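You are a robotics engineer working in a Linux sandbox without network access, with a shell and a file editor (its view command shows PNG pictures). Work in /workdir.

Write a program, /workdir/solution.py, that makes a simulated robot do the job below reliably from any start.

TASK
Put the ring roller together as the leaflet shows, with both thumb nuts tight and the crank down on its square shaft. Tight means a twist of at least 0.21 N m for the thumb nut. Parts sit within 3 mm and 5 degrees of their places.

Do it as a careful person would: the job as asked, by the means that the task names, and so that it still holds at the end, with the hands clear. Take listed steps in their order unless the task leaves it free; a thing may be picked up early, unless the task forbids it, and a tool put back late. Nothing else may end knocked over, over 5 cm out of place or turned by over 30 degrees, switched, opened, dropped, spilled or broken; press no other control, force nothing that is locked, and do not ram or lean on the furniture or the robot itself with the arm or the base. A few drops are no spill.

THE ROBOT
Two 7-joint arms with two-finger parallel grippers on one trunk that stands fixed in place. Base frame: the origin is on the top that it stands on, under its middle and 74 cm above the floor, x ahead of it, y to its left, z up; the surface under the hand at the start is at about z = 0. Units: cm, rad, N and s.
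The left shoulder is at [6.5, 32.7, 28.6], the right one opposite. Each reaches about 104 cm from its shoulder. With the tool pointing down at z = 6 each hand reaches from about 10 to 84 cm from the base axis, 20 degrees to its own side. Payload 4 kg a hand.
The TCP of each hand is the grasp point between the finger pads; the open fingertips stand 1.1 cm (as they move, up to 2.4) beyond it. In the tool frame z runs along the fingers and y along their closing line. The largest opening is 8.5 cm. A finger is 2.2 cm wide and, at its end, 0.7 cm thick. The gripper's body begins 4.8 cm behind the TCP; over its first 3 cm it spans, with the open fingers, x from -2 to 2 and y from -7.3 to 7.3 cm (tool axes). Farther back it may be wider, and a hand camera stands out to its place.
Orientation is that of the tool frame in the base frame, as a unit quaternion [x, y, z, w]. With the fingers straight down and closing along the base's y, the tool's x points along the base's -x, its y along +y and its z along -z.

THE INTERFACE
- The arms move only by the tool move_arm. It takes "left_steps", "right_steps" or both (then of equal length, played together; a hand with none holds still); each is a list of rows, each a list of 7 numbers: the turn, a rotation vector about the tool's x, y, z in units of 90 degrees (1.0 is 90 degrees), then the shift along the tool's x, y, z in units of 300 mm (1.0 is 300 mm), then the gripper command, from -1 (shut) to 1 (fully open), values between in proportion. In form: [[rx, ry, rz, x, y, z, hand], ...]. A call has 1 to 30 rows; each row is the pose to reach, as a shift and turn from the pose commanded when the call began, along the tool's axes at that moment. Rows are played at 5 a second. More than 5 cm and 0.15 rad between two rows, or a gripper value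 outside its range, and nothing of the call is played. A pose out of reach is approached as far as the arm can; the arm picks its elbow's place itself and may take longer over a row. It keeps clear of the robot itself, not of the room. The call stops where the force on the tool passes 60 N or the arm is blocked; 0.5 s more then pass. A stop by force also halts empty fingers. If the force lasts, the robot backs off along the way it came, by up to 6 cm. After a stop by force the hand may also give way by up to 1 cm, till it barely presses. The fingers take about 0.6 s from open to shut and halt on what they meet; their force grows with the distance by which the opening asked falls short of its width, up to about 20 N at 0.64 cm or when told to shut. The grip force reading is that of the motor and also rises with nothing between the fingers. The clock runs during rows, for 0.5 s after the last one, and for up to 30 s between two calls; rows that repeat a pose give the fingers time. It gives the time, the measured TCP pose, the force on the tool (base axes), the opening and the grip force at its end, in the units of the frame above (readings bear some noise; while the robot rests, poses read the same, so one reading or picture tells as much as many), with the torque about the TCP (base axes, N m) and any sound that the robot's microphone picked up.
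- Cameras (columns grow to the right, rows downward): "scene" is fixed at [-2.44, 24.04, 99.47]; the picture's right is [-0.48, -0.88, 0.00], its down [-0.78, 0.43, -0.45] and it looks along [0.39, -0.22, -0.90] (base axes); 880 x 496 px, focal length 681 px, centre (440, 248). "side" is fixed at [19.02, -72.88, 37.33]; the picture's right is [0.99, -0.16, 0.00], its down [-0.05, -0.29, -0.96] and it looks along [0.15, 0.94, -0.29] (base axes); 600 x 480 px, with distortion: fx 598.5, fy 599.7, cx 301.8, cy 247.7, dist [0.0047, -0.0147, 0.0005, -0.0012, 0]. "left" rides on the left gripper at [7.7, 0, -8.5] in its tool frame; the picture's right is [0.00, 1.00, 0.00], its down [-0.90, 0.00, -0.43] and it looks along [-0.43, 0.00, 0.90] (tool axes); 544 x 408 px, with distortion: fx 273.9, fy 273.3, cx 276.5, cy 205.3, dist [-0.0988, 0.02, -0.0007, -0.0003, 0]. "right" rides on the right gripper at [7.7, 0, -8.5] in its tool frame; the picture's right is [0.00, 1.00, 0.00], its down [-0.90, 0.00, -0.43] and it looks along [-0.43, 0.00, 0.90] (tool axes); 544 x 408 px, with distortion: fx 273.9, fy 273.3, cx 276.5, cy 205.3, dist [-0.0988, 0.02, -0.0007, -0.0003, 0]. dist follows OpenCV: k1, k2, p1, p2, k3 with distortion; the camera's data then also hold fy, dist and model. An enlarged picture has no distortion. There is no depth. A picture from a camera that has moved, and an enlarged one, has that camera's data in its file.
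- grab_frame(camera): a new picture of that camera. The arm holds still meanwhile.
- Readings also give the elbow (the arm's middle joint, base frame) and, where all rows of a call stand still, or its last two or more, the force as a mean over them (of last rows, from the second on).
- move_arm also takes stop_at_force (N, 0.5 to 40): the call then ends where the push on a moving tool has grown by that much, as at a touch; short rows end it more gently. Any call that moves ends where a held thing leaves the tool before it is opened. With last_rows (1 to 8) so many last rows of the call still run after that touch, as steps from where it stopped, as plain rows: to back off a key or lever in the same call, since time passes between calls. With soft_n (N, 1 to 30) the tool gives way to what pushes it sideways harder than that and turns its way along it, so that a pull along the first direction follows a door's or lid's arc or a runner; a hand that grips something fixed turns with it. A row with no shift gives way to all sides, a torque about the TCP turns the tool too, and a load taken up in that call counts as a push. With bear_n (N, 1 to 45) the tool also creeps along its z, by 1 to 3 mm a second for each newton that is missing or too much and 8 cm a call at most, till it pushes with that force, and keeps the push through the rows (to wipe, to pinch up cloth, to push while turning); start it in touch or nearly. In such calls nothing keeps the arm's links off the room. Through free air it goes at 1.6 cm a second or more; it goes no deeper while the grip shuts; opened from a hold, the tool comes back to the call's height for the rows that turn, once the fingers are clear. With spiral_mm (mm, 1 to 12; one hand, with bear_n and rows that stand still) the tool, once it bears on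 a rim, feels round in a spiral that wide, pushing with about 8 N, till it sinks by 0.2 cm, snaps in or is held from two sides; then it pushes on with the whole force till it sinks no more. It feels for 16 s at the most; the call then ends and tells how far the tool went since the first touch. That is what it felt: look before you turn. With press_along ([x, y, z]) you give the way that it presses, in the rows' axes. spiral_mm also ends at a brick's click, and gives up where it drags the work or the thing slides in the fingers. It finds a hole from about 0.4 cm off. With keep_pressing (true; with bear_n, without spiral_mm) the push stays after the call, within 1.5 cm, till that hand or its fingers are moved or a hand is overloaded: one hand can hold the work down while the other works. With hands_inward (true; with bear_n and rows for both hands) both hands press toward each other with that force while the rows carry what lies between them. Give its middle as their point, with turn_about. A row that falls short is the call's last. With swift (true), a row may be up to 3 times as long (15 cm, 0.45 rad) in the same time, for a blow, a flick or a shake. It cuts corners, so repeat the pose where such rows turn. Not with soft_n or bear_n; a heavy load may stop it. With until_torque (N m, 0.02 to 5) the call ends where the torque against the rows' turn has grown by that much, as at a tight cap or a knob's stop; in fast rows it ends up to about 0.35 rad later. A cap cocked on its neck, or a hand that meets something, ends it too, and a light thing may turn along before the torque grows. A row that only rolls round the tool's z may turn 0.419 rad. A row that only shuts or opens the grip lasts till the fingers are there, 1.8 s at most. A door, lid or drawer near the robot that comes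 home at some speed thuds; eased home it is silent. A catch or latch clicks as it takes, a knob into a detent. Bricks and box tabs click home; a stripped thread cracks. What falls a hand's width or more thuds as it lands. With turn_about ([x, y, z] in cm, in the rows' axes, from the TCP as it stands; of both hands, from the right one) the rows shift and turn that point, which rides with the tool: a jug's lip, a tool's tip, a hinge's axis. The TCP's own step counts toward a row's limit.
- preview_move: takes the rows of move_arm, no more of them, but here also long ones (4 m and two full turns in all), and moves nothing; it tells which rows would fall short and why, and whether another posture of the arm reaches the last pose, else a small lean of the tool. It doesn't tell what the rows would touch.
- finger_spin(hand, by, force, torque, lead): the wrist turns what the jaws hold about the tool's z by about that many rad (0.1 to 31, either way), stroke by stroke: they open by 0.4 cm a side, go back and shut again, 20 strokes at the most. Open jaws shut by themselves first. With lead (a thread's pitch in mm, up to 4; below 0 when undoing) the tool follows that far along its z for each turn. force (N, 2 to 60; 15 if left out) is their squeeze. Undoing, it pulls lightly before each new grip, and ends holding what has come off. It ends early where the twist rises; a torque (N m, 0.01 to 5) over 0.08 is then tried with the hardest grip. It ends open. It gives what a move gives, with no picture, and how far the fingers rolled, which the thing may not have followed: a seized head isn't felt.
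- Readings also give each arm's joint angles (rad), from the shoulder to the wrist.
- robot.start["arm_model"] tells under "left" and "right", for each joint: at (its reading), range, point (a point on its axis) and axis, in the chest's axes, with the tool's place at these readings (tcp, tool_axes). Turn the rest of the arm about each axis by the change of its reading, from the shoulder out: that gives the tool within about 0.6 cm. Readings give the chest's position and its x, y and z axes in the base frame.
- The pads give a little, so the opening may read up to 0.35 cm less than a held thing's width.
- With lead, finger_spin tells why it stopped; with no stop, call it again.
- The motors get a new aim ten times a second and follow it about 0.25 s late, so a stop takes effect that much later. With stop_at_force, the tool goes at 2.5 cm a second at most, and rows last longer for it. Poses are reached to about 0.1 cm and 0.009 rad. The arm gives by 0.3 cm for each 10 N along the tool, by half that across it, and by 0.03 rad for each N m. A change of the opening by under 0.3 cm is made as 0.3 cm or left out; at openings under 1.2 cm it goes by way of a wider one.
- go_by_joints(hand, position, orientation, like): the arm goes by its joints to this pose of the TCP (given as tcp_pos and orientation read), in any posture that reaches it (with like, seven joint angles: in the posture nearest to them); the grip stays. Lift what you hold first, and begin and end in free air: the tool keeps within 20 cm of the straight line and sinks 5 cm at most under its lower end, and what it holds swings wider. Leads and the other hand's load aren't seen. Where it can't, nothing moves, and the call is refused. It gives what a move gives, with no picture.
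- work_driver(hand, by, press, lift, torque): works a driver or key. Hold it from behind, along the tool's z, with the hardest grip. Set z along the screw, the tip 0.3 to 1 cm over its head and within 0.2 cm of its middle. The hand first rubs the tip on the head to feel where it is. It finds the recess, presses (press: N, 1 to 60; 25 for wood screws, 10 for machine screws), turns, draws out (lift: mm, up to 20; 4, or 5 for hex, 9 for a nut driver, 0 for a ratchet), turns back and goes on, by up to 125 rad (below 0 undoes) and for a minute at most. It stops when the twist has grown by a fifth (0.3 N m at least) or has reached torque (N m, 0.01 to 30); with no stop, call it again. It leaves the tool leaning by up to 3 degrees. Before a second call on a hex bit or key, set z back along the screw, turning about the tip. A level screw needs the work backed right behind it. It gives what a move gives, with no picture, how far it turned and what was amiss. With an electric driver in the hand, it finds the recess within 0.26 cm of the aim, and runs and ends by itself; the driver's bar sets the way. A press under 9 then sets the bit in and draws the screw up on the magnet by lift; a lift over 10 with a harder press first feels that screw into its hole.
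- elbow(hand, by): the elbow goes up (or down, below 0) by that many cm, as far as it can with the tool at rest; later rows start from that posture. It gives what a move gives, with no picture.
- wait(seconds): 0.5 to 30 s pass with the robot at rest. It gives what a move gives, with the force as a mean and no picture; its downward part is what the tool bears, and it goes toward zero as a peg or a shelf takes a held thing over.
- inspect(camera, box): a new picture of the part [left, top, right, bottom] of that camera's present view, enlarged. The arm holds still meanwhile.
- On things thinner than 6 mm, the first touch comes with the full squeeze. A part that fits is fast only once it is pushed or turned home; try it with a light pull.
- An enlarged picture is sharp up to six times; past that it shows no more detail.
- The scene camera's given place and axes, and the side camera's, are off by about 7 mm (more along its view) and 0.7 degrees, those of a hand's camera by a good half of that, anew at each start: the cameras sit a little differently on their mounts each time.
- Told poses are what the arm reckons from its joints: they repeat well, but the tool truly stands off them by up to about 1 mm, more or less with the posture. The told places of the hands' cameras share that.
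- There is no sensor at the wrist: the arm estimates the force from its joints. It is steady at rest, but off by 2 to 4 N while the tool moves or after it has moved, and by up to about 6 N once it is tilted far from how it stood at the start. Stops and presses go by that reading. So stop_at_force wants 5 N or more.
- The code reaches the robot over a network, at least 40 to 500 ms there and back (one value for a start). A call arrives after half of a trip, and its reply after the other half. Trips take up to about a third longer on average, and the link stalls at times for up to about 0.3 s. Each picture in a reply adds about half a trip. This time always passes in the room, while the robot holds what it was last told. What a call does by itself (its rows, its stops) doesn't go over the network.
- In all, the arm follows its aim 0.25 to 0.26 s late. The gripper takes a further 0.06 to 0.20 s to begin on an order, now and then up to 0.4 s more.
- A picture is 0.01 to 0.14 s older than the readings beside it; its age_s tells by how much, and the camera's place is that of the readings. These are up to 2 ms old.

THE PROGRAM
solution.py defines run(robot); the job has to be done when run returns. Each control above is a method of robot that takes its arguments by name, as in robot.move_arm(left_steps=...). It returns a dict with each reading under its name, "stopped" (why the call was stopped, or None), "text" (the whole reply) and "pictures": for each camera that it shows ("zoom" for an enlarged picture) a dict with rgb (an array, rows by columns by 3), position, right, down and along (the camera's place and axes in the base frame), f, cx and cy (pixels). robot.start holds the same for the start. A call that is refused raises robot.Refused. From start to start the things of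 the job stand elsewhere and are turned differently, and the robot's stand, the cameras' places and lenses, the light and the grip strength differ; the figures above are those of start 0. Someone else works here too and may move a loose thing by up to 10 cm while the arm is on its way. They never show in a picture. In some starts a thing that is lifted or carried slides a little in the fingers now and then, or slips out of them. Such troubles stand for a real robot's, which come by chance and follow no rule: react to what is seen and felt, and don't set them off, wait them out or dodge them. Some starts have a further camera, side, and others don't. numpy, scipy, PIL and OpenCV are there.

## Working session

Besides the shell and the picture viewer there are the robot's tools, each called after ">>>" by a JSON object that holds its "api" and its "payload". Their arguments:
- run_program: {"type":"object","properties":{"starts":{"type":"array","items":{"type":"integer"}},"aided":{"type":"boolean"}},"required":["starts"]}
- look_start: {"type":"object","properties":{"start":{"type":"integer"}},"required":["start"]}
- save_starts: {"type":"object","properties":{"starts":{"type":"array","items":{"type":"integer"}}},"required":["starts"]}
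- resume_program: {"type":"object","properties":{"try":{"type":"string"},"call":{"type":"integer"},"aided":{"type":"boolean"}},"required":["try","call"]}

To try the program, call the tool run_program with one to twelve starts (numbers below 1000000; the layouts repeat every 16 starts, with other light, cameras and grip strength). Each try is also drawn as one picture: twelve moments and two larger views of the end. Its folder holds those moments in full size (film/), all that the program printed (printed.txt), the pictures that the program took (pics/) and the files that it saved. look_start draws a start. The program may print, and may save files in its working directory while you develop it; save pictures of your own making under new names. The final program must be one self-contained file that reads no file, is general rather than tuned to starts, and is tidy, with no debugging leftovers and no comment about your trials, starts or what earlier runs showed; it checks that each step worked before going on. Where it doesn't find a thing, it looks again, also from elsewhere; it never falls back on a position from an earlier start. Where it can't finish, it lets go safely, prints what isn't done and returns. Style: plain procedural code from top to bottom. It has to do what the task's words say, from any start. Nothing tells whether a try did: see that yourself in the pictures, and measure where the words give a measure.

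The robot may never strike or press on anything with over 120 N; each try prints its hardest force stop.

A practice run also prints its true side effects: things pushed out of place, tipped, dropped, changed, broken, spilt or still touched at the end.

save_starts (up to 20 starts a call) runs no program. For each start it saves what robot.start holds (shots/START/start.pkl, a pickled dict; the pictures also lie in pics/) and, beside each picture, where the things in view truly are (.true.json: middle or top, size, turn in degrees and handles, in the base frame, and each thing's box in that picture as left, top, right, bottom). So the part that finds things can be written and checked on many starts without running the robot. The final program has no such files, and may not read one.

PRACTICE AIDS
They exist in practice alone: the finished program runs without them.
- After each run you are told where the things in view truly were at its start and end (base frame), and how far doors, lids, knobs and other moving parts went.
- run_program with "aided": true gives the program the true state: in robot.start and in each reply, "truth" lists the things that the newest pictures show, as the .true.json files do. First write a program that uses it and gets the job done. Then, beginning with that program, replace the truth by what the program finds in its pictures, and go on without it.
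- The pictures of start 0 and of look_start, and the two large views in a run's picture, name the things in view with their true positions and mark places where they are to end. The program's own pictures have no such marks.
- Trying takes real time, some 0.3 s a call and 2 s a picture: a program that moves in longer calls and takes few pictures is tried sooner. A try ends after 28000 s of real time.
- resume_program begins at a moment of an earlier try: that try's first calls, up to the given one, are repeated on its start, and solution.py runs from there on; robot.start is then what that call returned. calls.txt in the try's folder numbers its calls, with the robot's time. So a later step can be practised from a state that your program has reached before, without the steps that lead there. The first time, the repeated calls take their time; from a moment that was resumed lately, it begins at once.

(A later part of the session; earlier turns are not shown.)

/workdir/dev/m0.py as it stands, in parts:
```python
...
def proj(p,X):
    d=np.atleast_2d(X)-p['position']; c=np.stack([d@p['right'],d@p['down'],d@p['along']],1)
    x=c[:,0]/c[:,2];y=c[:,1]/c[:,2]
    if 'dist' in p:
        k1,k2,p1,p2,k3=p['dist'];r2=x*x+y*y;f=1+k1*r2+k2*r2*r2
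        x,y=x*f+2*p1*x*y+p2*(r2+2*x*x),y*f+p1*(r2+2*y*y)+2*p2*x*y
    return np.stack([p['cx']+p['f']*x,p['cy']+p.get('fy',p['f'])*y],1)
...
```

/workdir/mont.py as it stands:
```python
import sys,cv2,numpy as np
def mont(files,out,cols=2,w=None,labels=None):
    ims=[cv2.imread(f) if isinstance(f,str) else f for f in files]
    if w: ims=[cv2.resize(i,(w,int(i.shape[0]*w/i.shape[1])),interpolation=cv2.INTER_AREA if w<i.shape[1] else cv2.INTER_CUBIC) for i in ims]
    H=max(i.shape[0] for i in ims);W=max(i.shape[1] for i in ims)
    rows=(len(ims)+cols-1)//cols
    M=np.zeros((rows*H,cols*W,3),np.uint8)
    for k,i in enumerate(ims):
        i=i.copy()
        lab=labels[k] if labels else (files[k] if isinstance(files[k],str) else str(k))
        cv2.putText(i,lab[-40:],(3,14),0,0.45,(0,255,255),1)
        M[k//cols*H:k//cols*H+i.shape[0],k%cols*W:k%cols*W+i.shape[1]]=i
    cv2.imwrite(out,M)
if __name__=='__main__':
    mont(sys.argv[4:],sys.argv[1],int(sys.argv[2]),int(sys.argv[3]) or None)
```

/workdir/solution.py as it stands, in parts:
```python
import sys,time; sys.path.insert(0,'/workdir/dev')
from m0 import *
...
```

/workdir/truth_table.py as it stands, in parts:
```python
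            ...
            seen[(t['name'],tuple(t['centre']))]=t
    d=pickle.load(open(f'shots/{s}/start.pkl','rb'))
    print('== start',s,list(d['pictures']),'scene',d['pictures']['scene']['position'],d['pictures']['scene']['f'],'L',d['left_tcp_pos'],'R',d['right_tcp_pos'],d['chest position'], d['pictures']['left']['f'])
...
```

```bash
cd /workdir; ls runs; cut -c1-260 runs/*_start0/printed.txt
```

```text
002_start1
003_start10
005_start10
006_start0
006_start13
 left model [1.15 0.12 0.   1.75 0.   1.27 1.15] real [-0.85 -0.35  1.71  1.78  0.36  1.33  0.77] elbow [-2.09, 44.19, 68.31] err [ 0.04  0.02 -0.03] [-0.002  0.006 -0.   ] F [-0.9, -2.0, -0.4] t 7.5
0 right model [ 1.3   0.7   0.    1.41 -0.34  1.08 -1.36] real [ 1.11  0.73  0.34  1.4  -0.57  1.15 -1.19] elbow [18.99, -8.27, 59.99] err [-0.03 -0.01  0.02] [-0.001 -0.001  0.004] F [0.7, -0.5, 0.4] t 11.1
1 right model [ 1.15  0.62  0.    1.27  0.02  1.18 -0.27] real [ 1.07  0.63  0.14  1.27 -0.07  1.18 -0.21] elbow [18.41, -11.49, 62.6] err [-0.05  0.02 -0.  ] [ 0.    -0.001  0.001] F [0.6, -0.4, -1.6] t 14.6
2 right model [ 1.27  0.63  0.    1.39  0.    1.12 -2.59] real [ 0.87  0.75  0.75  1.38 -0.52  1.21 -2.2 ] elbow [24.82, -11.8, 59.7] err [-0.03 -0.03 -0.03] [ 0.002  0.001 -0.002] F [1.2, -1.3, 0.0] t 20.3
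3 right model [ 1.1   0.09  0.    2.11 -0.    0.93  0.51] real [ 0.98  0.1   0.12  2.11 -0.02  0.93  0.52] elbow [8.7, -30.0, 70.51] err [-0.   -0.04  0.04] [ 0.002 -0.001  0.005] F [0.3, 1.1, -0.4] t 28.3
4 right model [ 0.49  0.25  0.    2.02 -0.    0.87 -1.1 ] real [ 0.5   0.25 -0.01  2.02  0.    0.87 -1.11] elbow [15.51, -28.49, 69.32] err [ 0.05 -0.03  0.01] [ 0.    -0.003  0.001] F [0.7, -0.1, 1.7] t 32.0
elbow right model [ 0.49  0.25  0.    2.02 -0.    0.87 -1.1 ] real [ 0.5   0.25 -0.02  2.02  0.    0.87 -1.11] elbow [15.39, -28.51, 69.3] err [ 0.05 -0.03  0.03] [ 0.    -0.003  0.001] F [0.8, -0.2, 1.7] t 33.3
['right hand out of reach, approached as far as the arm can: row 1']
5 right model [ 1.15  0.75  0.    1.38 -0.32  1.4  -0.63] real [ 1.13  0.75  0.03  1.37 -0.34  1.4  -0.61] elbow [18.57, -7.19, 59.41] err [-0.04 -0.02 -0.01] [ 0.001  0.002 -0.003] F [0.4, 0.5, -1.5] t 36.0
6 right model [ 1.26  0.41  0.    1.67 -0.    1.06 -1.1 ] real [ 1.04  0.43  0.3   1.66 -0.14  1.07 -0.97] elbow [15.31, -18.21, 66.91] err [-0.02 -0.02 -0.01] [ 0.    -0.004 -0.004] F [0.1, 0.5, -0.7] t 38.7
7 right model [ 1.14  0.11  0.    2.14 -0.    0.89 -0.97] real [ 0.89  0.12  0.27  2.13 -0.04  0.89 -0.93] elbow [9.49, -29.59, 70.41] err [ 0.   -0.09 -0.01] [ 0.002 -0.001  0.004] F [0.6, 0.0, 0.2] t 41.1
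8 right model [ 1.    0.13  0.    2.08 -0.    0.92 -1.91] real [ 0.71  0.15  0.33  2.07 -0.06  0.92 -1.84] elbow [11.01, -29.51, 70.18] err [-0.03 -0.02  0.03] [ 0.002 -0.004 -0.   ] F [1.3, 0.2, -0.5] t 43.4
9 right model [ 0.91  0.88  0.    0.88 -0.04  1.78 -0.09] real [ 0.99  0.88 -0.2   0.88  0.09  1.78 -0.18] elbow [24.41, -6.2, 55.31] err [-0.01  0.01 -0.05] [ 0.001  0.001 -0.001] F [-0.5, -1.5, -0.2] t 49.5
elbow right model [ 0.91  0.88  0.    0.88 -0.03  1.78 -0.09] real [ 0.99  0.88 -0.2   0.88  0.09  1.78 -0.18] elbow [24.41, -6.2, 55.31] err [-0.02 -0.   -0.01] [ 0.003  0.002 -0.001] F [-0.5, -1.5, -0.1] t 50.7
['right hand out of reach, approached as far as the arm can: row 1']
10 right model [ 1.4   0.76  0.    1.41 -0.31  1.41 -0.53] real [ 1.41  0.76 -0.03  1.41 -0.3   1.41 -0.55] elbow [11.1, -4.41, 59.01] err [0.   0.   0.01] [-0.     0.002  0.003] F [0.9, -0.2, 0.1] t 53.8
11 right model [ 0.77  0.35  0.    1.9   0.    0.89 -1.54] real [ 0.65  0.35  0.15  1.9  -0.07  0.89 -1.48] elbow [17.89, -24.69, 68.1] err [ 0.01 -0.06  0.04] [ 0.002 -0.001  0.002] F [0.9, 1.0, 0.6] t 56.3
12 right model [0.82 0.47 0.   1.73 0.   0.95 1.14] real [ 1.15  0.49 -0.49  1.74  0.27  0.98  0.88] elbow [14.8, -14.89, 65.6] err [-0.    0.    0.01] [ 0.004 -0.001 -0.001] F [0.6, -1.0, -0.7] t 62.5
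13 right model [ 0.82  0.52  0.    1.51  0.01  1.11 -0.81] real [ 0.82  0.52  0.    1.51  0.    1.11 -0.81] elbow [20.7, -18.2, 65.11] err [-0.01  0.    0.04] [0.006 0.003 0.003] F [-0.6, -1.2, -0.3] t 66.6
14 right model [0.34 0.53 0.   1.84 0.19 1.2  0.31] real [ 0.6   0.54 -0.38  1.85  0.34  1.25  0.12] elbow [24.4, -21.03, 64.49] err [-0.05 -0.01  0.  ] [-0.001  0.003 -0.003] F [1.3, -0.7, 0.5] t 70.8
elbow right model [0.34 0.53 0.   1.84 0.19 1.2  0.31] real [ 0.61  0.54 -0.38  1.85  0.34  1.25  0.12] elbow [24.4, -21.03, 64.49] err [-0.05  0.01  0.01] [0.    0.003 0.001] F [1.2, -0.6, 0.5] t 71.9
['right hand out of reach, approached as far as the arm can: row 1']
15 right model [ 1.28  0.63  0.    1.42 -0.    1.1   2.56] real [ 1.66  0.7  -0.69  1.43  0.45  1.18  2.2 ] elbow [4.11, -5.69, 60.59] err [-0.02 -0.02  0.03] [-0.004  0.001 -0.   ] F [0.1, -0.8, -1.0] t 77.6
16 right model [1.15 0.33 0.   2.02 0.   0.79 1.82] real [ 1.6   0.35 -0.6   2.04  0.27  0.82  1.52] elbow [6.11, -17.98, 67.91] err [-0.02 -0.1   0.02] [0.004 0.001 0.003] F [1.7, 0.2, -1.1] t 79.7
17 right model [ 1.19  0.64  0.    1.33 -0.    1.14 -0.03] real [ 1.24  0.64 -0.09  1.34  0.06  1.14 -0.08] elbow [14.8, -9.4, 62.31] err [ 0.05 -0.03  0.04] [-0.004 -0.    -0.001] F [0.1, -0.2, -0.4] t 83.7
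18 right model [ 0.92  0.24  0.    2.09 -0.    0.82  1.66] real [ 1.42  0.26 -0.61  2.1   0.2   0.84  1.43] elbow [8.32, -22.11, 69.19] err [-0.03 -0.04  0.  ] [0.002 0.005 0.002] F [0.8, 0.7, -1.3] t 89.6
19 right model [1.22 0.59 0.   1.61 0.   0.94 2.46] real [ 1.62  0.65 -0.64  1.63  0.44  1.01  2.08] elbow [5.5, -7.4, 62.01] err [-0.07 -0.02 -0.01] [-0.     0.003 -0.002] F [-0.8, -2.1, 0.0] t 91.8
elbow right model [1.22 0.59 0.   1.61 0.   0.94 2.46] real [ 1.38  0.59 -0.24  1.62  0.17  0.95  2.31] elbow [11.1, -10.0, 63.37] err [-0.03 -0.04  0.01] [ 0.    -0.    -0.002] F [0.1, -1.7, -0.4] t 93.8
['right hand out of reach, approached as far as the arm can: row 1']
20 right model [ 1.17  0.46  0.    1.67  0.    1.02 -0.76] real [ 0.78  0.53  0.58  1.66 -0.32  1.06 -0.46] elbow [21.38, -18.8, 65.09] err [-0.03 -0.03 -0.01] [0.001 0.002 0.001] F [0.5, -1.8, -1.2] t 100.6
21 right model [-0.61  0.27  0.    2.01 -0.    0.86  0.2 ] real [-0.34  0.28 -0.33  2.02  0.11  0.87  0.07] elbow [16.79, -37.4, 68.99] err [ 0.02 -0.01  0.04] [-0.     0.004  0.001] F [0.9, 0.0, 0.2] t 107.6
real 330.0261461734772
knurled drive roller right model [ 1.2   0.46  0.    1.63 -0.    1.21 -0.  ] real [ 0.86  0.52  0.51  1.62 -0.24  1.24  0.23] elbow [20.01, -17.79, 65.21] err [ 0.07 -0.08  0.04] [ 0.002 -0.001 -0.002] F [0.3, 0.9, 0.0] t 114.0
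knurled drive roller right model [0.81 0.25 0.   1.97 0.18 1.   1.08] real [0.66 0.26 0.18 1.96 0.13 0.99 1.14] elbow [14.61, -27.01, 69.31] err [ 0.02 -0.08  0.01] [-0.     0.     0.002] F [-0.3, -0.6, -1.1] t 118.8
knurled drive roller right model [ 1.59  0.24  0.    1.97 -0.19  0.99 -1.08] real [ 0.92  0.37  0.87  1.95 -0.48  1.09 -0.75] elbow [15.6, -21.79, 67.98] err [ 0.03 -0.07  0.02] [ 0.002 -0.003  0.002] F [-0.6, -0.6, 0.3] t 127.0
crank right model [ 0.4  -0.07  0.    2.27  0.    0.49  0.  ] real [ 0.05 -0.07  0.33  2.26  0.08  0.5  -0.08] elbow [3.01, -33.71, 70.51] err [-0.    0.   -0.01] [ 0.004  0.001 -0.005] F [-0.3, -0.5, -1.4] t 135.0
crank right model [0.08 0.33 0.   1.75 0.17 1.12 1.17] real [-0.03  0.34  0.14  1.74  0.12  1.12  1.21] elbow [19.89, -33.91, 68.32] err [-0.03 -0.01 -0.06] [-0.002  0.002 -0.002] F [1.1, 0.1, 0.4] t 139.5
crank right model [ 0.73  0.33  0.    1.75 -0.17  1.12 -1.17] real [ 0.16  0.45  0.82  1.73 -0.5   1.23 -0.84] elbow [23.9, -30.8, 66.6] err [-0.06  0.04  0.  ] [0.002 0.003 0.001] F [0.1, -1.7, 0.7] t 147.7
crank rest right model [ 0.51 -0.    0.    2.34  0.    0.35  0.  ] real [-0.11  0.02  0.61  2.33 -0.01  0.35  0.  ] elbow [6.31, -33.71, 70.71] err [-0.02  0.03  0.02] [ 0.001  0.001 -0.001] F [-0.2, 0.6, -0.5] t 152.3
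crank rest right model [0.18 0.38 0.   1.8  0.18 1.02 1.14] real [-0.04  0.39  0.29  1.8   0.06  1.01  1.26] elbow [22.0, -34.08, 67.5] err [-0.03  0.08 -0.02] [ 0.002 -0.003  0.003] F [-0.8, -1.3, 0.8] t 156.9
crank rest right model [ 0.84  0.38  0.    1.8  -0.18  1.03 -1.15] real [ 0.19  0.57  0.97  1.78 -0.65  1.21 -0.69] elbow [28.01, -29.59, 64.29] err [-0.03  0.08 -0.03] [0.    0.002 0.003] F [0.8, -0.8, -1.7] t 165.1
roller rest right model [ 0.18  0.26  0.    2.    0.    1.04 -0.  ] real [-0.26  0.32  0.55  1.99 -0.17  1.05  0.2 ] elbow [18.3, -36.89, 68.68] err [-0.01  0.05 -0.03] [0.001 0.    0.001] F [0.7, -0.1, 0.0] t 170.0
roller rest right model [-0.36  0.06  0.    2.26  0.17  0.91  0.92] real [-0.52  0.07  0.17  2.26  0.16  0.91  0.93] elbow [8.0, -34.8, 70.61] err [-0.02  0.07  0.  ] [-0.004  0.    -0.002] F [0.7, 0.0, 0.8] t 174.7
roller rest right model [ 0.74  0.06  0.    2.26 -0.18  0.91 -0.91] real [-0.06  0.13  0.86  2.24 -0.29  0.94 -0.77] elbow [10.9, -34.1, 70.41] err [-0.05  0.07 -0.06] [-0.002 -0.     0.005] F [-0.8, -1.3, -0.1] t 182.9
real 264.4418375492096
 right model [0.56 0.32 0.   2.1  0.   0.72 0.55] real [ 0.22  0.36  0.43  2.09 -0.22  0.74  0.78] elbow [20.31, -30.49, 68.11] err [-0.06  0.04 -0.03] [ 0.    -0.     0.004] F [0.8, -0.9, 0.3] t 187.6
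 left model [ 0.29  0.44  0.    2.3  -1.01  1.05 -0.45] real [-2.11 -0.63  2.21  2.32 -0.61  0.68 -0.87] elbow [19.79, 53.1, 62.92] err [-0.04 -0.02  0.01] [-0.003 -0.001 -0.001] F [-1.9, 3.1, -3.3] t 193.6
```

```bash
cd /workdir; python3 - <<'E'
import pickle,sys
sys.path.insert(0,'.')
from mont import mont
P=pickle.load(open('runs/006_start0/pics.pkl','rb'));Q=pickle.load(open('runs/006_start13/pics.pkl','rb'))
print([(i,p['tag'][:8]) for i,p in enumerate(P)]);print([(i,p['tag'][:8]) for i,p in enumerate(Q)])
L=[('P',i) for i in (0,1,4,5,7)]+[('Q',i) for i in (3,4,5,9)]
g=lambda n,i:(P if n=='P' else Q)[i]
mont([g(*l)['rgb'][:,:,::-1] for l in L],'v/a.png',3,None,[f"{l} {g(*l)['tag']}" for l in L])
L=[('Q',i) for i in range(len(Q)-5,len(Q))]+[('Q',7)]
mont([g(*l)['rgb'][:,:,::-1] for l in L],'v/b.png',3,None,[f"{l} {g(*l)['tag']}" for l in L])
E
```

```text
[(0, 'knurled '), (1, 'knurled '), (2, 'knurled '), (3, 'crank'), (4, 'crank'), (5, 'crank'), (6, 'crank re'), (7, 'crank re'), (8, 'crank re'), (9, 'roller r'), (10, 'roller r'), (11, 'roller r'), (12, 'w8.50'), (13, 'w5.11'), (14, 'w2.52'), (15, 'w0.00'), (16, 'w0.00')]
[(0, 'knurled '), (1, 'knurled '), (2, 'knurled '), (3, 'crank'), (4, 'crank'), (5, 'crank'), (6, 'crank re'), (7, 'crank re'), (8, 'crank re'), (9, 'roller r'), (10, 'roller r'), (11, 'roller r'), (12, 'w8.52'), (13, 'w5.11'), (14, 'w2.52'), (15, 'w0.00'), (16, 'w0.00')]
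```

View /workdir/v/a.png

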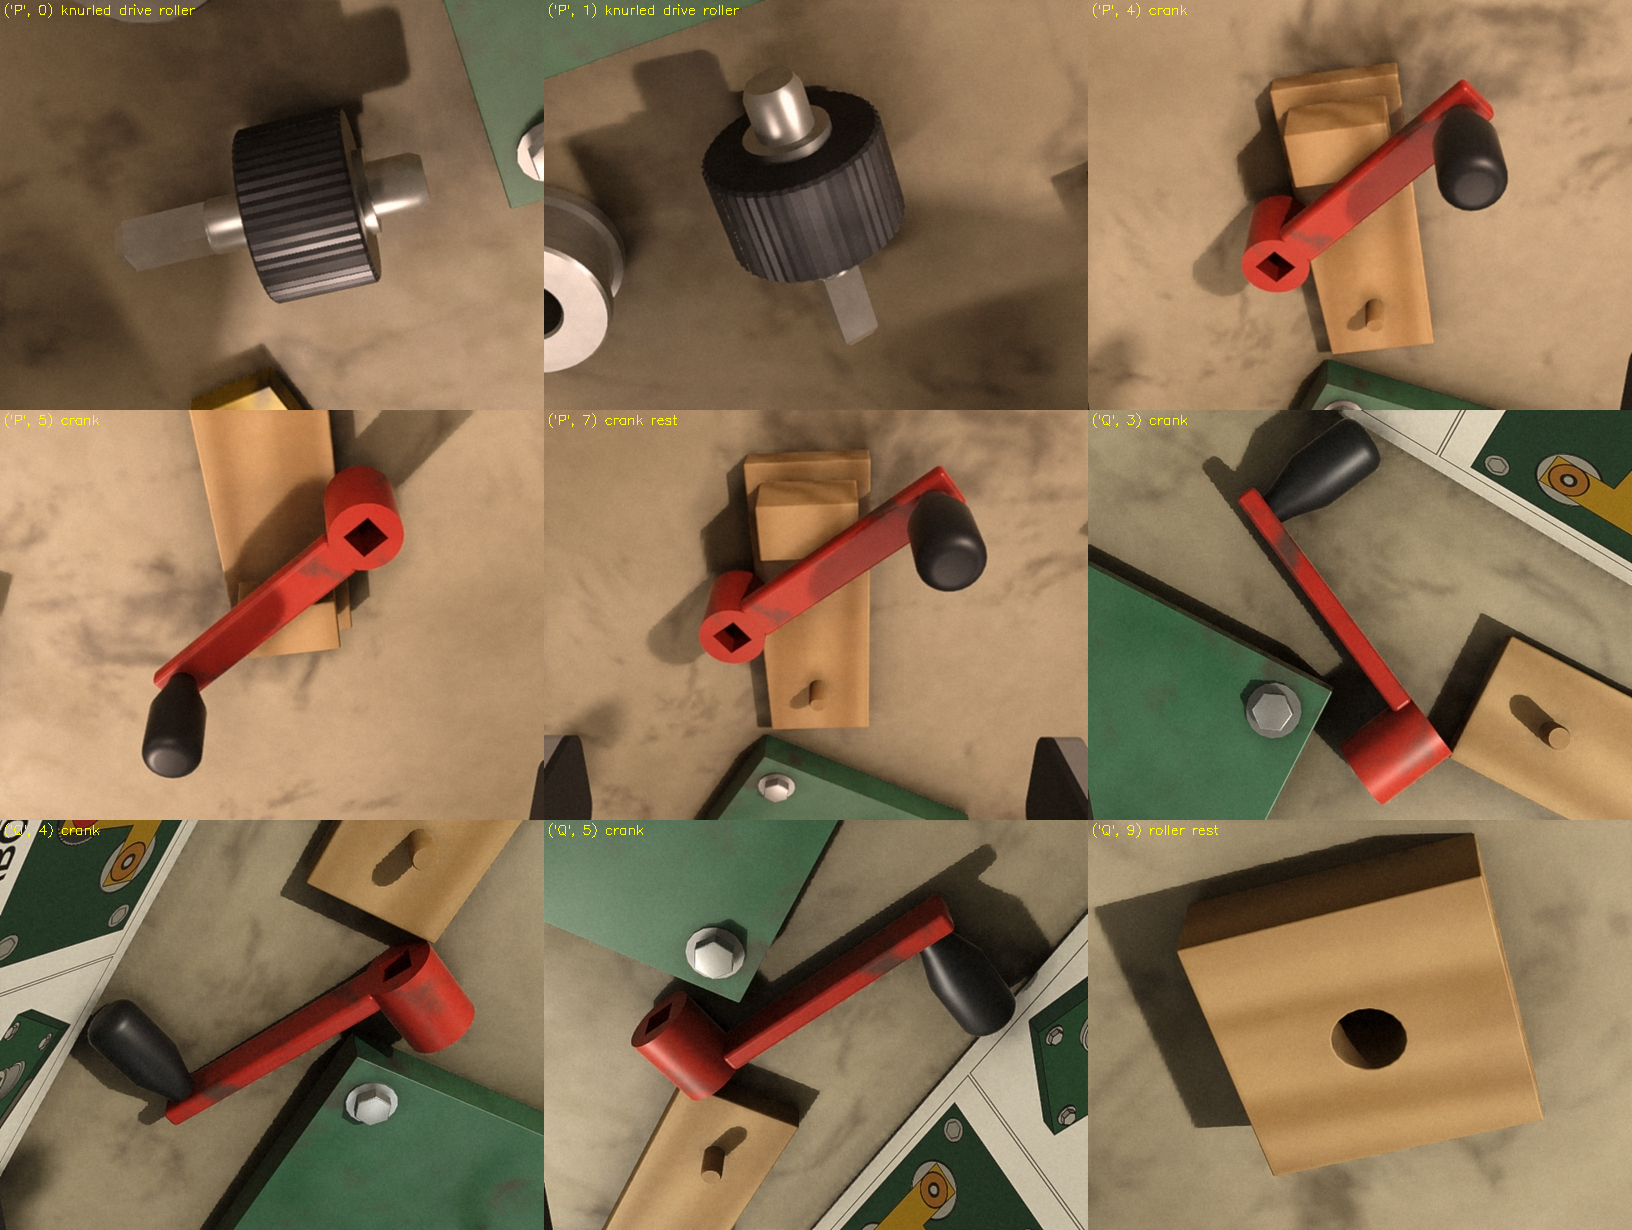

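View /workdir/v/b.png

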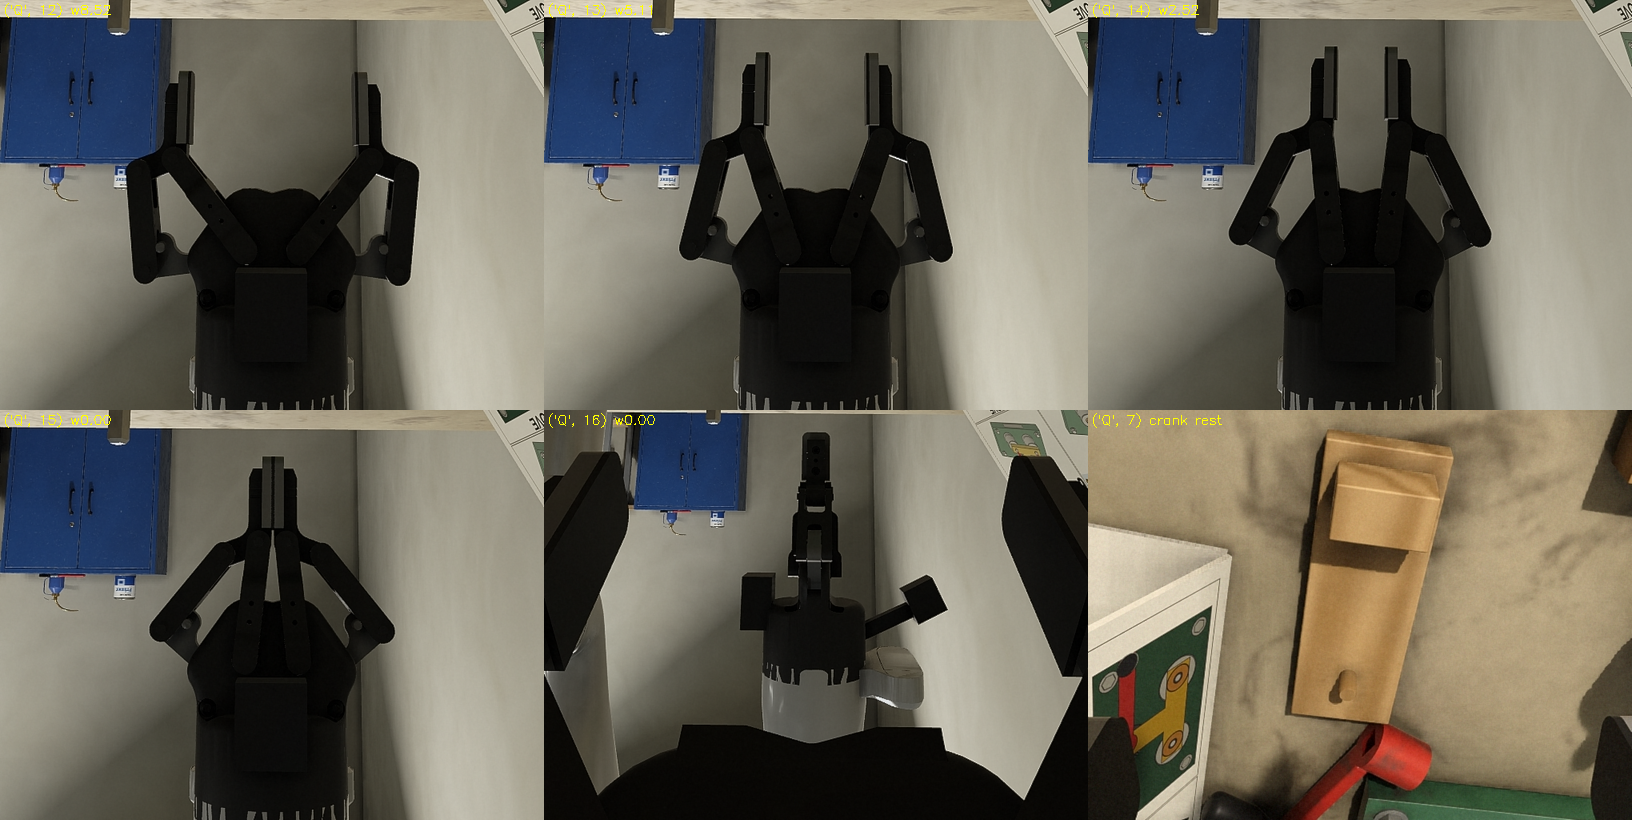

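```bash
cd /workdir; cat > dev/rect.py <<'E'
import sys; sys.path[:0]=['/workdir','/workdir/dev']
from m0 import *
from mont import mont
def rect(p,o,ex,ey,xr,yr,s=40,gamma=1,grid=1):
    xs=np.arange(xr[0],xr[1],1/s);ys=np.arange(yr[0],yr[1],1/s);X,Y=np.meshgrid(xs,ys)
    uv=proj(p,(np.array(o)+X[...,None]*np.array(ex)+Y[...,None]*np.array(ey)).reshape(-1,3)).reshape(*X.shape,2).astype(np.float32)
    im=cv2.remap(p['rgb'][:,:,::-1].copy(),uv[...,0]-.5,uv[...,1]-.5,cv2.INTER_CUBIC)
    im=(255*(im/255)**gamma).astype(np.uint8); ov=im.copy()
    for x in np.arange(np.ceil(xr[0]),xr[1],grid):
        u=int(round((x-xr[0])*s));cv2.line(ov,(u,0),(u,9999),(255,255,0),1);cv2.putText(im,'%g'%x,(u+2,28),0,.4,(0,255,0),1);cv2.putText(ov,'%g'%x,(u+2,28),0,.4,(0,255,0),1)
    for y in np.arange(np.ceil(yr[0]),yr[1],grid):
        u=int(round((y-yr[0])*s));cv2.line(ov,(0,u),(9999,u),(255,255,0),1);cv2.putText(im,'%g'%y,(2,u-2),0,.4,(0,255,0),1);cv2.putText(ov,'%g'%y,(2,u-2),0,.4,(0,255,0),1)
    return cv2.addWeighted(im,.7,ov,.3,0)
E
python3 - <<'E'
import sys; sys.path[:0]=['/workdir/dev']
from rect import *
Q=pickle.load(open('runs/006_start13/pics.pkl','rb'))
ims=[]
for i in (12,13,14,15):
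    T=Q[i]['T']['right'];ims.append(rect(Q[i],T[:3,3]-T[:3,0]*1.1,T[:3,1],T[:3,2],(-8.5,1),(-13,3.5),36,.5))
T=Q[16]['T']['right'];ims.append(rect(Q[16],T[:3,3],T[:3,0],T[:3,2],(-7,12),(-20,3.5),25,.5))
H=min(i.shape[0] for i in ims)
cv2.imwrite('v/a.png',np.hstack([i[:H] for i in ims]))
E
```

```text
(no output)
```

View /workdir/v/a.png

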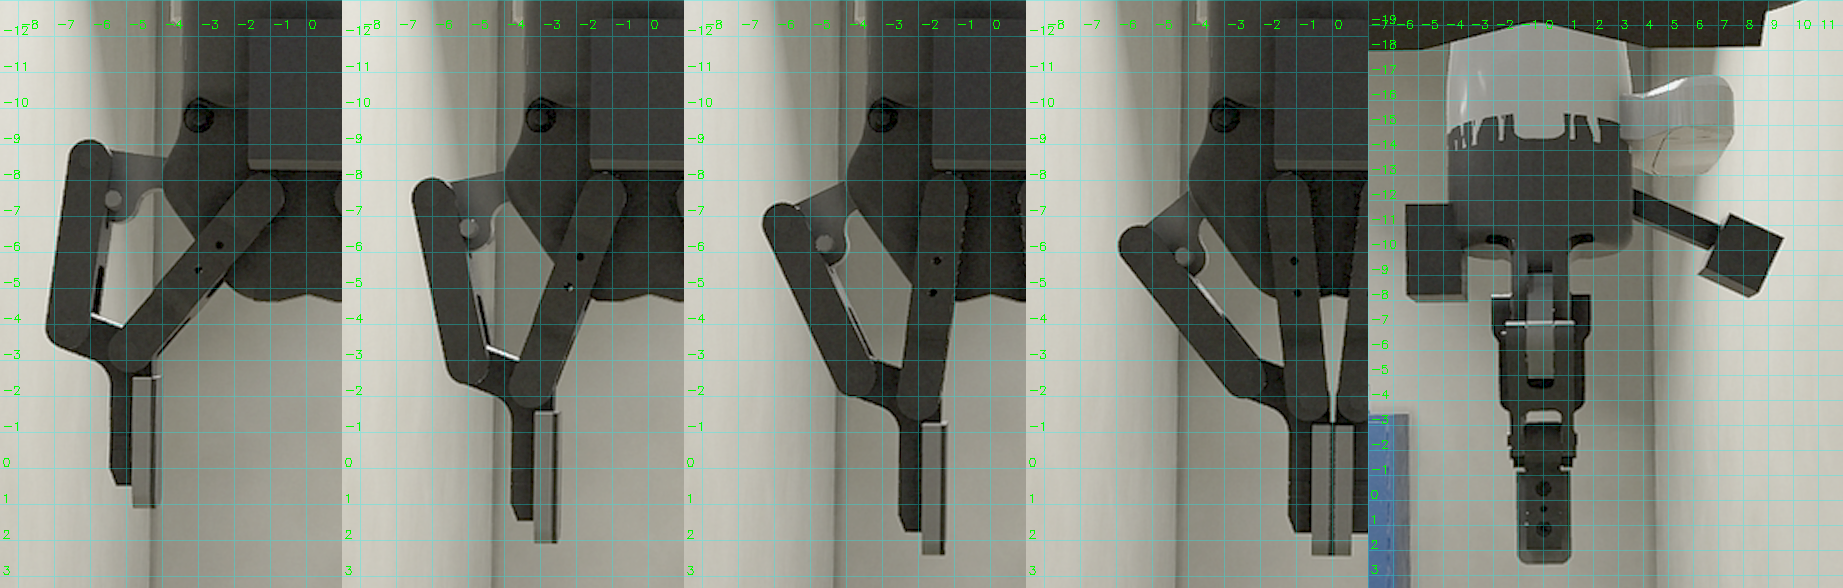

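```bash
cd /workdir
python3 - <<'E'
import sys; sys.path[:0]=['/workdir/dev']
from rect import *
P=pickle.load(open('runs/006_start0/pics.pkl','rb'));Q=pickle.load(open('runs/006_start13/pics.pkl','rb'));A=pickle.load(open('runs/005_start10/pics.pkl','rb'))
def d(a): return np.array([np.cos(np.radians(a)),np.sin(np.radians(a)),0])
ims=[rect(P[0],[17.9,-2.4,2.5],d(175),d(85),(-5.5,5.5),(-4,4),55,.7),
 rect(Q[3],[41.5,-14.7,1.3],d(64),d(154),(-7.5,7.5),(-5,5),44,.7),
 rect(A[6],[26,.5,1.6],d(90),d(0),(-12,12),(-8,8),27,.8),
 rect(A[36],[11.2,-17,1],d(-98),d(172),(-7,7),(-5.5,5.5),42,.7),
 rect(A[26],[23.1,-4,0],d(0),[0,0,1],(-3,3),(0,8),55,.8),
 rect(A[44],[28.7,28.3,0],d(150),[0,0,1],(-2,2),(-1,4.5),80,.8),
 rect(A[47],[29.6,20.8,0],d(150),[0,0,1],(-3,3),(-2,5),70,.8),
 rect(A[50],[39.3,5.7,0],d(150),[0,0,1],(-2,2),(-1,3),110,.8),
 rect(Q[7],[40.5,-27.5,1.2],d(90),d(0),(-9,9),(-5,5),36,.8),]
mont(ims,'v/a.png',3,None,['']*9)
E
```

```text
(no output)
```

View /workdir/v/a.png

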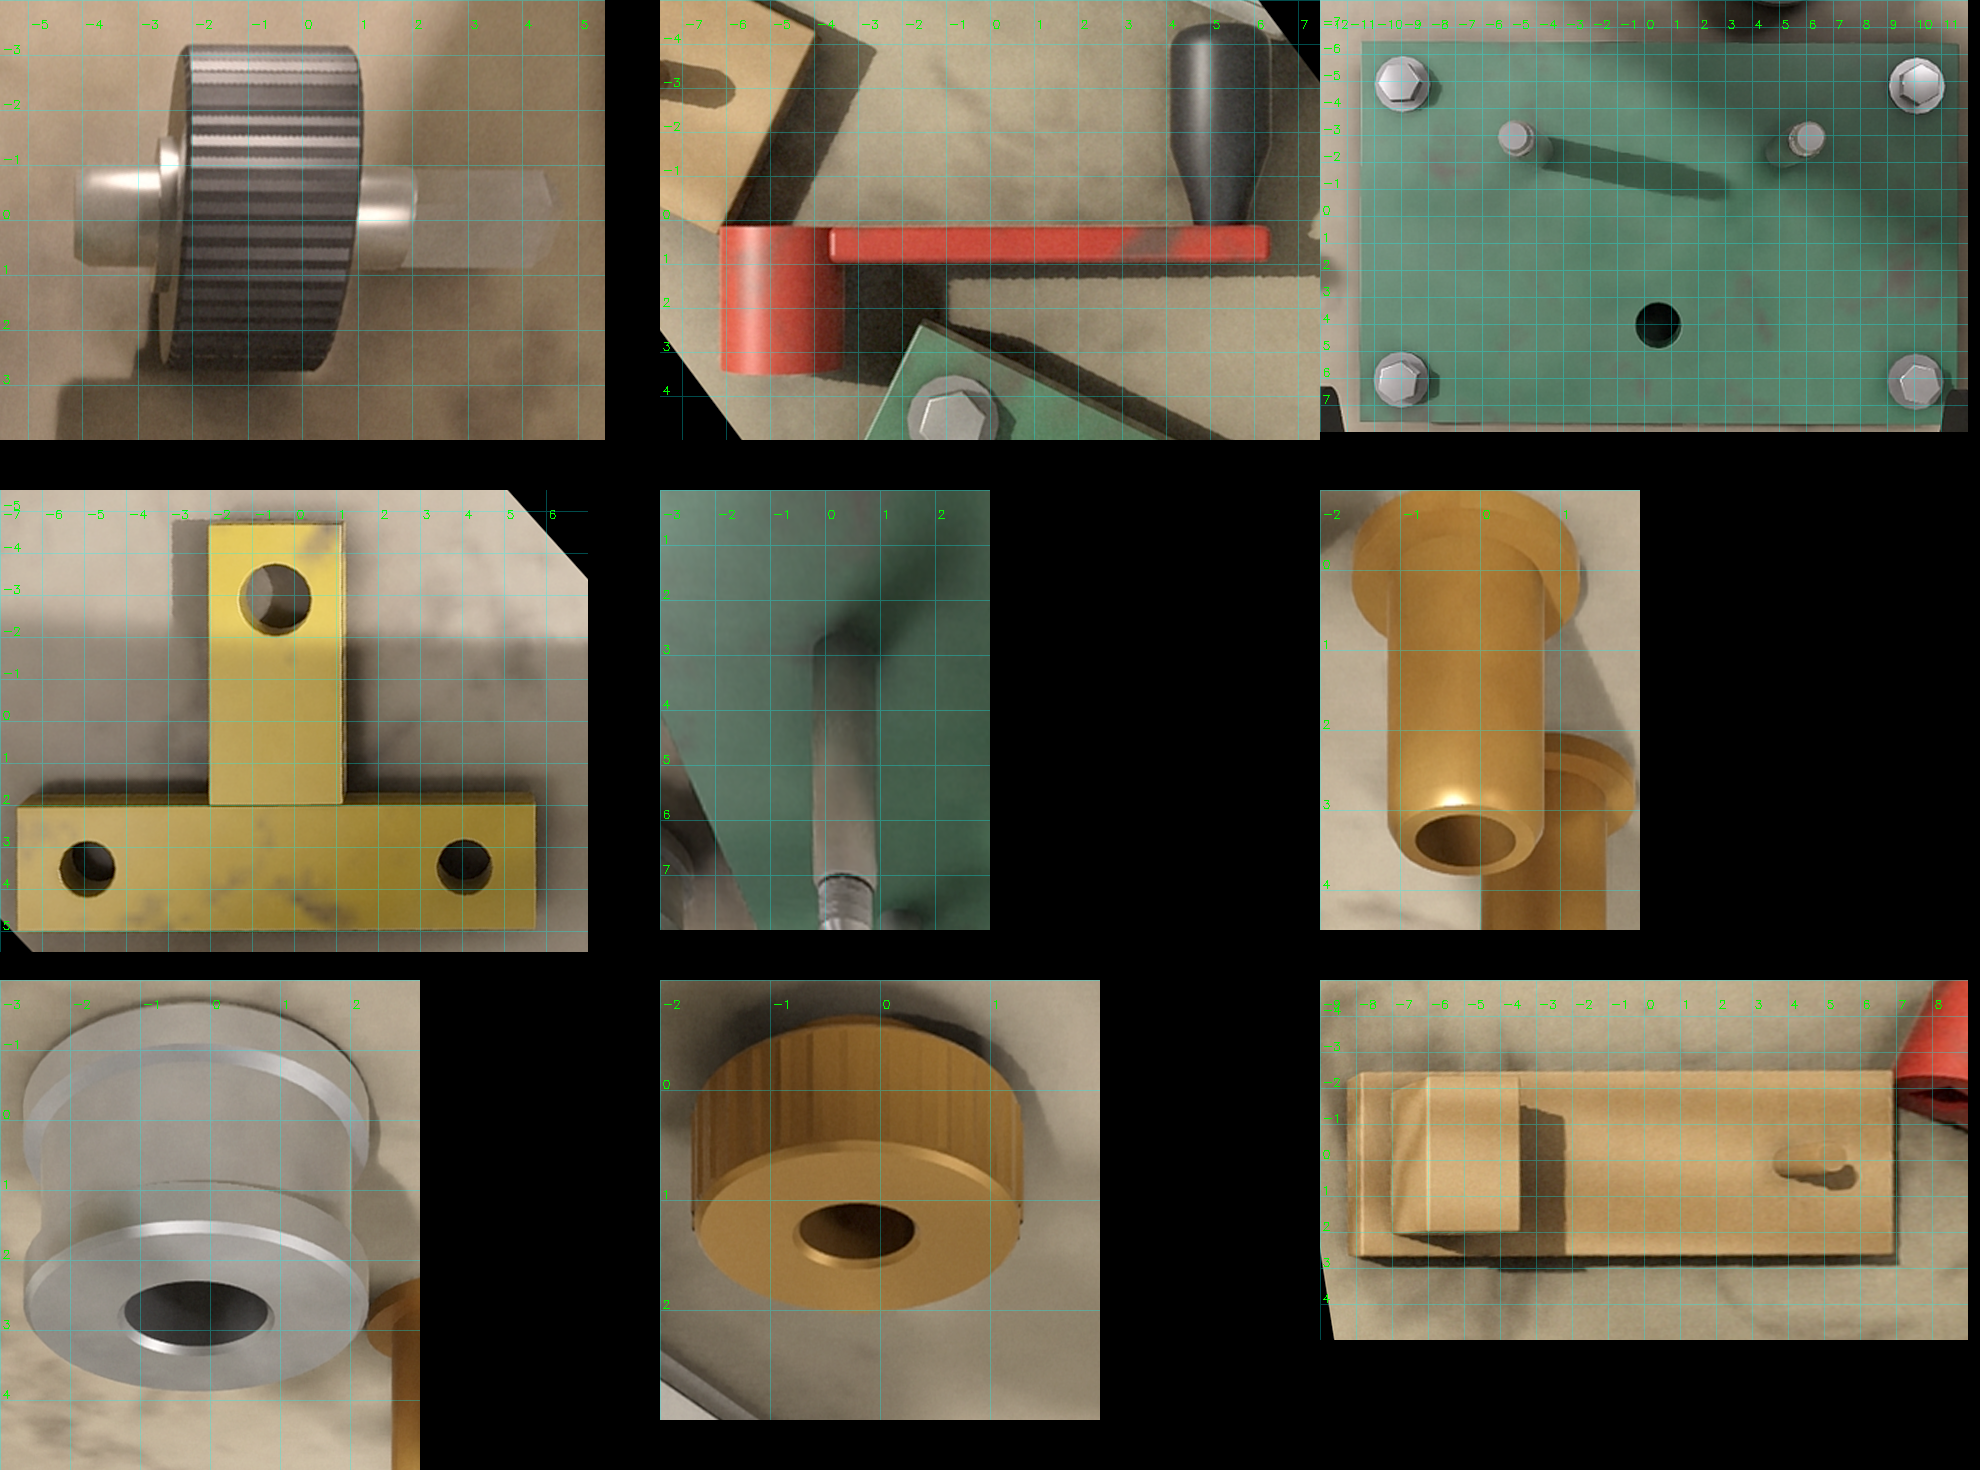

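>>> {"api": "save_starts", "payload": {"starts": [32,33,34,35,36,37,38,39,40,41,42,44,45,46,47,48,49,50,51,52]}}

```text
shots/32: start.pkl, pics/000_scene.true.json, pics/000_right.true.json, pics/000_left.true.json, pics/000_side.true.json
shots/33: start.pkl, pics/000_scene.true.json, pics/000_right.true.json, pics/000_left.true.json, pics/000_side.true.json
shots/34: start.pkl, pics/000_scene.true.json, pics/000_right.true.json, pics/000_left.true.json, pics/000_side.true.json
shots/35: start.pkl, pics/000_scene.true.json, pics/000_right.true.json, pics/000_left.true.json, pics/000_side.true.json
shots/36: start.pkl, pics/000_scene.true.json, pics/000_right.true.json, pics/000_left.true.json, pics/000_side.true.json
shots/37: start.pkl, pics/000_scene.true.json, pics/000_right.true.json, pics/000_left.true.json, pics/000_side.true.json
shots/38: start.pkl, pics/000_scene.true.json, pics/000_right.true.json, pics/000_left.true.json, pics/000_side.true.json
shots/39: start.pkl, pics/000_scene.true.json, pics/000_right.true.json, pics/000_left.true.json, pics/000_side.true.json
shots/40: start.pkl, pics/000_scene.true.json, pics/000_right.true.json, pics/000_left.true.json, pics/000_side.true.json
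shots/41: start.pkl, pics/000_scene.true.json, pics/000_right.true.json, pics/000_left.true.json, pics/000_side.true.json
shots/42: start.pkl, pics/000_scene.true.json, pics/000_right.true.json, pics/000_left.true.json, pics/000_side.true.json
shots/44: start.pkl, pics/000_scene.true.json, pics/000_right.true.json, pics/000_left.true.json, pics/000_side.true.json
shots/45: start.pkl, pics/000_scene.true.json, pics/000_right.true.json, pics/000_left.true.json, pics/000_side.true.json
shots/46: start.pkl, pics/000_scene.true.json, pics/000_right.true.json, pics/000_left.true.json, pics/000_side.true.json
shots/47: start.pkl, pics/000_scene.true.json, pics/000_right.true.json, pics/000_left.true.json, pics/000_side.true.json
shots/48: start.pkl, pics/000_scene.true.json, pics/000_right.true.json, pics/000_left.true.json, pics/000_side.true.json
shots/49: start.pkl, pics/000_scene.true.json, pics/000_right.true.json, pics/000_left.true.json, pics/000_side.true.json
shots/50: start.pkl, pics/000_scene.true.json, pics/000_right.true.json, pics/000_left.true.json, pics/000_side.true.json
shots/51: start.pkl, pics/000_scene.true.json, pics/000_right.true.json, pics/000_left.true.json, pics/000_side.true.json
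shots/52: start.pkl, pics/000_scene.true.json, pics/000_right.true.json, pics/000_left.true.json, pics/000_side.true.json
```

```bash
cd /workdir; python3 - <<'E'
import sys,glob,json,os; sys.path[:0]=['/workdir/dev']
from rect import *
W=800
plot=np.full((W,W+400,3),255,np.uint8)
col={'bronze bush':(0,100,200),'thumb nut':(0,60,120),'grooved roller':(150,150,150),'knurled drive roller':(0,0,0),'bridge plate':(0,220,220),'crank':(0,0,255),'crank rest':(255,0,255),'roller rest':(255,0,255),'table':(255,100,0),'green':(0,160,0)}
def px(u,v): return (int(400+u*300),int(600-v*300))
for u in np.arange(-1,2.6,.5): cv2.line(plot,px(u,-2),px(u,3),(220,220,220));cv2.putText(plot,str(u),px(u,-.6),0,.4,0)
for v in np.arange(-.5,2.1,.5): cv2.line(plot,px(-2,v),px(3,v),(220,220,220));cv2.putText(plot,str(v),px(-1.3,v),0,.4,0)
rng=np.random.default_rng(0);st={};tabs=[];side=[]
for d in sorted(glob.glob('shots/*')):
    s=pickle.load(open(d+'/start.pkl','rb')); side.append('side' in s['pictures'])
    for cam in ('left','right'):
        p=s['pictures'][cam]; L=np.log(cv2.blur(p['rgb'].astype(np.float32),(3,3))+4)
        C=np.dstack([L[...,0]-L[...,1],L[...,1]-L[...,2],L.mean(2)])
        g=np.array([[x,y,0] for x in range(15,48) for y in range(-45,55)]);uv=proj(p,g).astype(int)
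        ok=(uv[:,0]>0)&(uv[:,0]<544)&(uv[:,1]>0)&(uv[:,1]<230)&(np.abs(g[:,1]-p['position'][1])<35)
        t=C[uv[ok,1],uv[ok,0]];m=np.median(t,0);tabs.append(m)
        for c in t[rng.integers(len(t),size=25)]-m: cv2.circle(plot,px(*c[:2]),1,col['table'],-1)
        for th in json.load(open(f'{d}/pics/000_{cam}.true.json'))['things']:
            if th['name'] not in col: continue
            x0,y0,x1,y1=th['box']
            if y1>250 or y0<2 or x0<2 or x1>542: continue
            c=(C[y0:y1,x0:x1]-m).reshape(-1,3)
            n=th['name']
            key={'crank':c[:,0],'grooved roller':-c[:,1]+.3*c[:,2].clip(-9,0),'knurled drive roller':-c[:,2]}.get(n,c[:,1])
            c=c[key>np.quantile(key,.85 if n=='crank' else .7)]
            st.setdefault(n,[]).append(np.median(c,0))
            for k in c[rng.integers(len(c),size=6)]: cv2.circle(plot,px(*k[:2]),2,col[n],-1)
cv2.imwrite('v/a.png',plot)
np.set_printoptions(precision=2,suppress=True)
for n,v in list(st.items())+[('table',tabs)]: print(n,len(v),*np.quantile(v,[0,.05,.5,.95,1],axis=0).T)
print(sum(side),len(side))
E
```

```text
Traceback (most recent call last):
  File "<stdin>", line 21, in <module>
KeyError: 'box'
```

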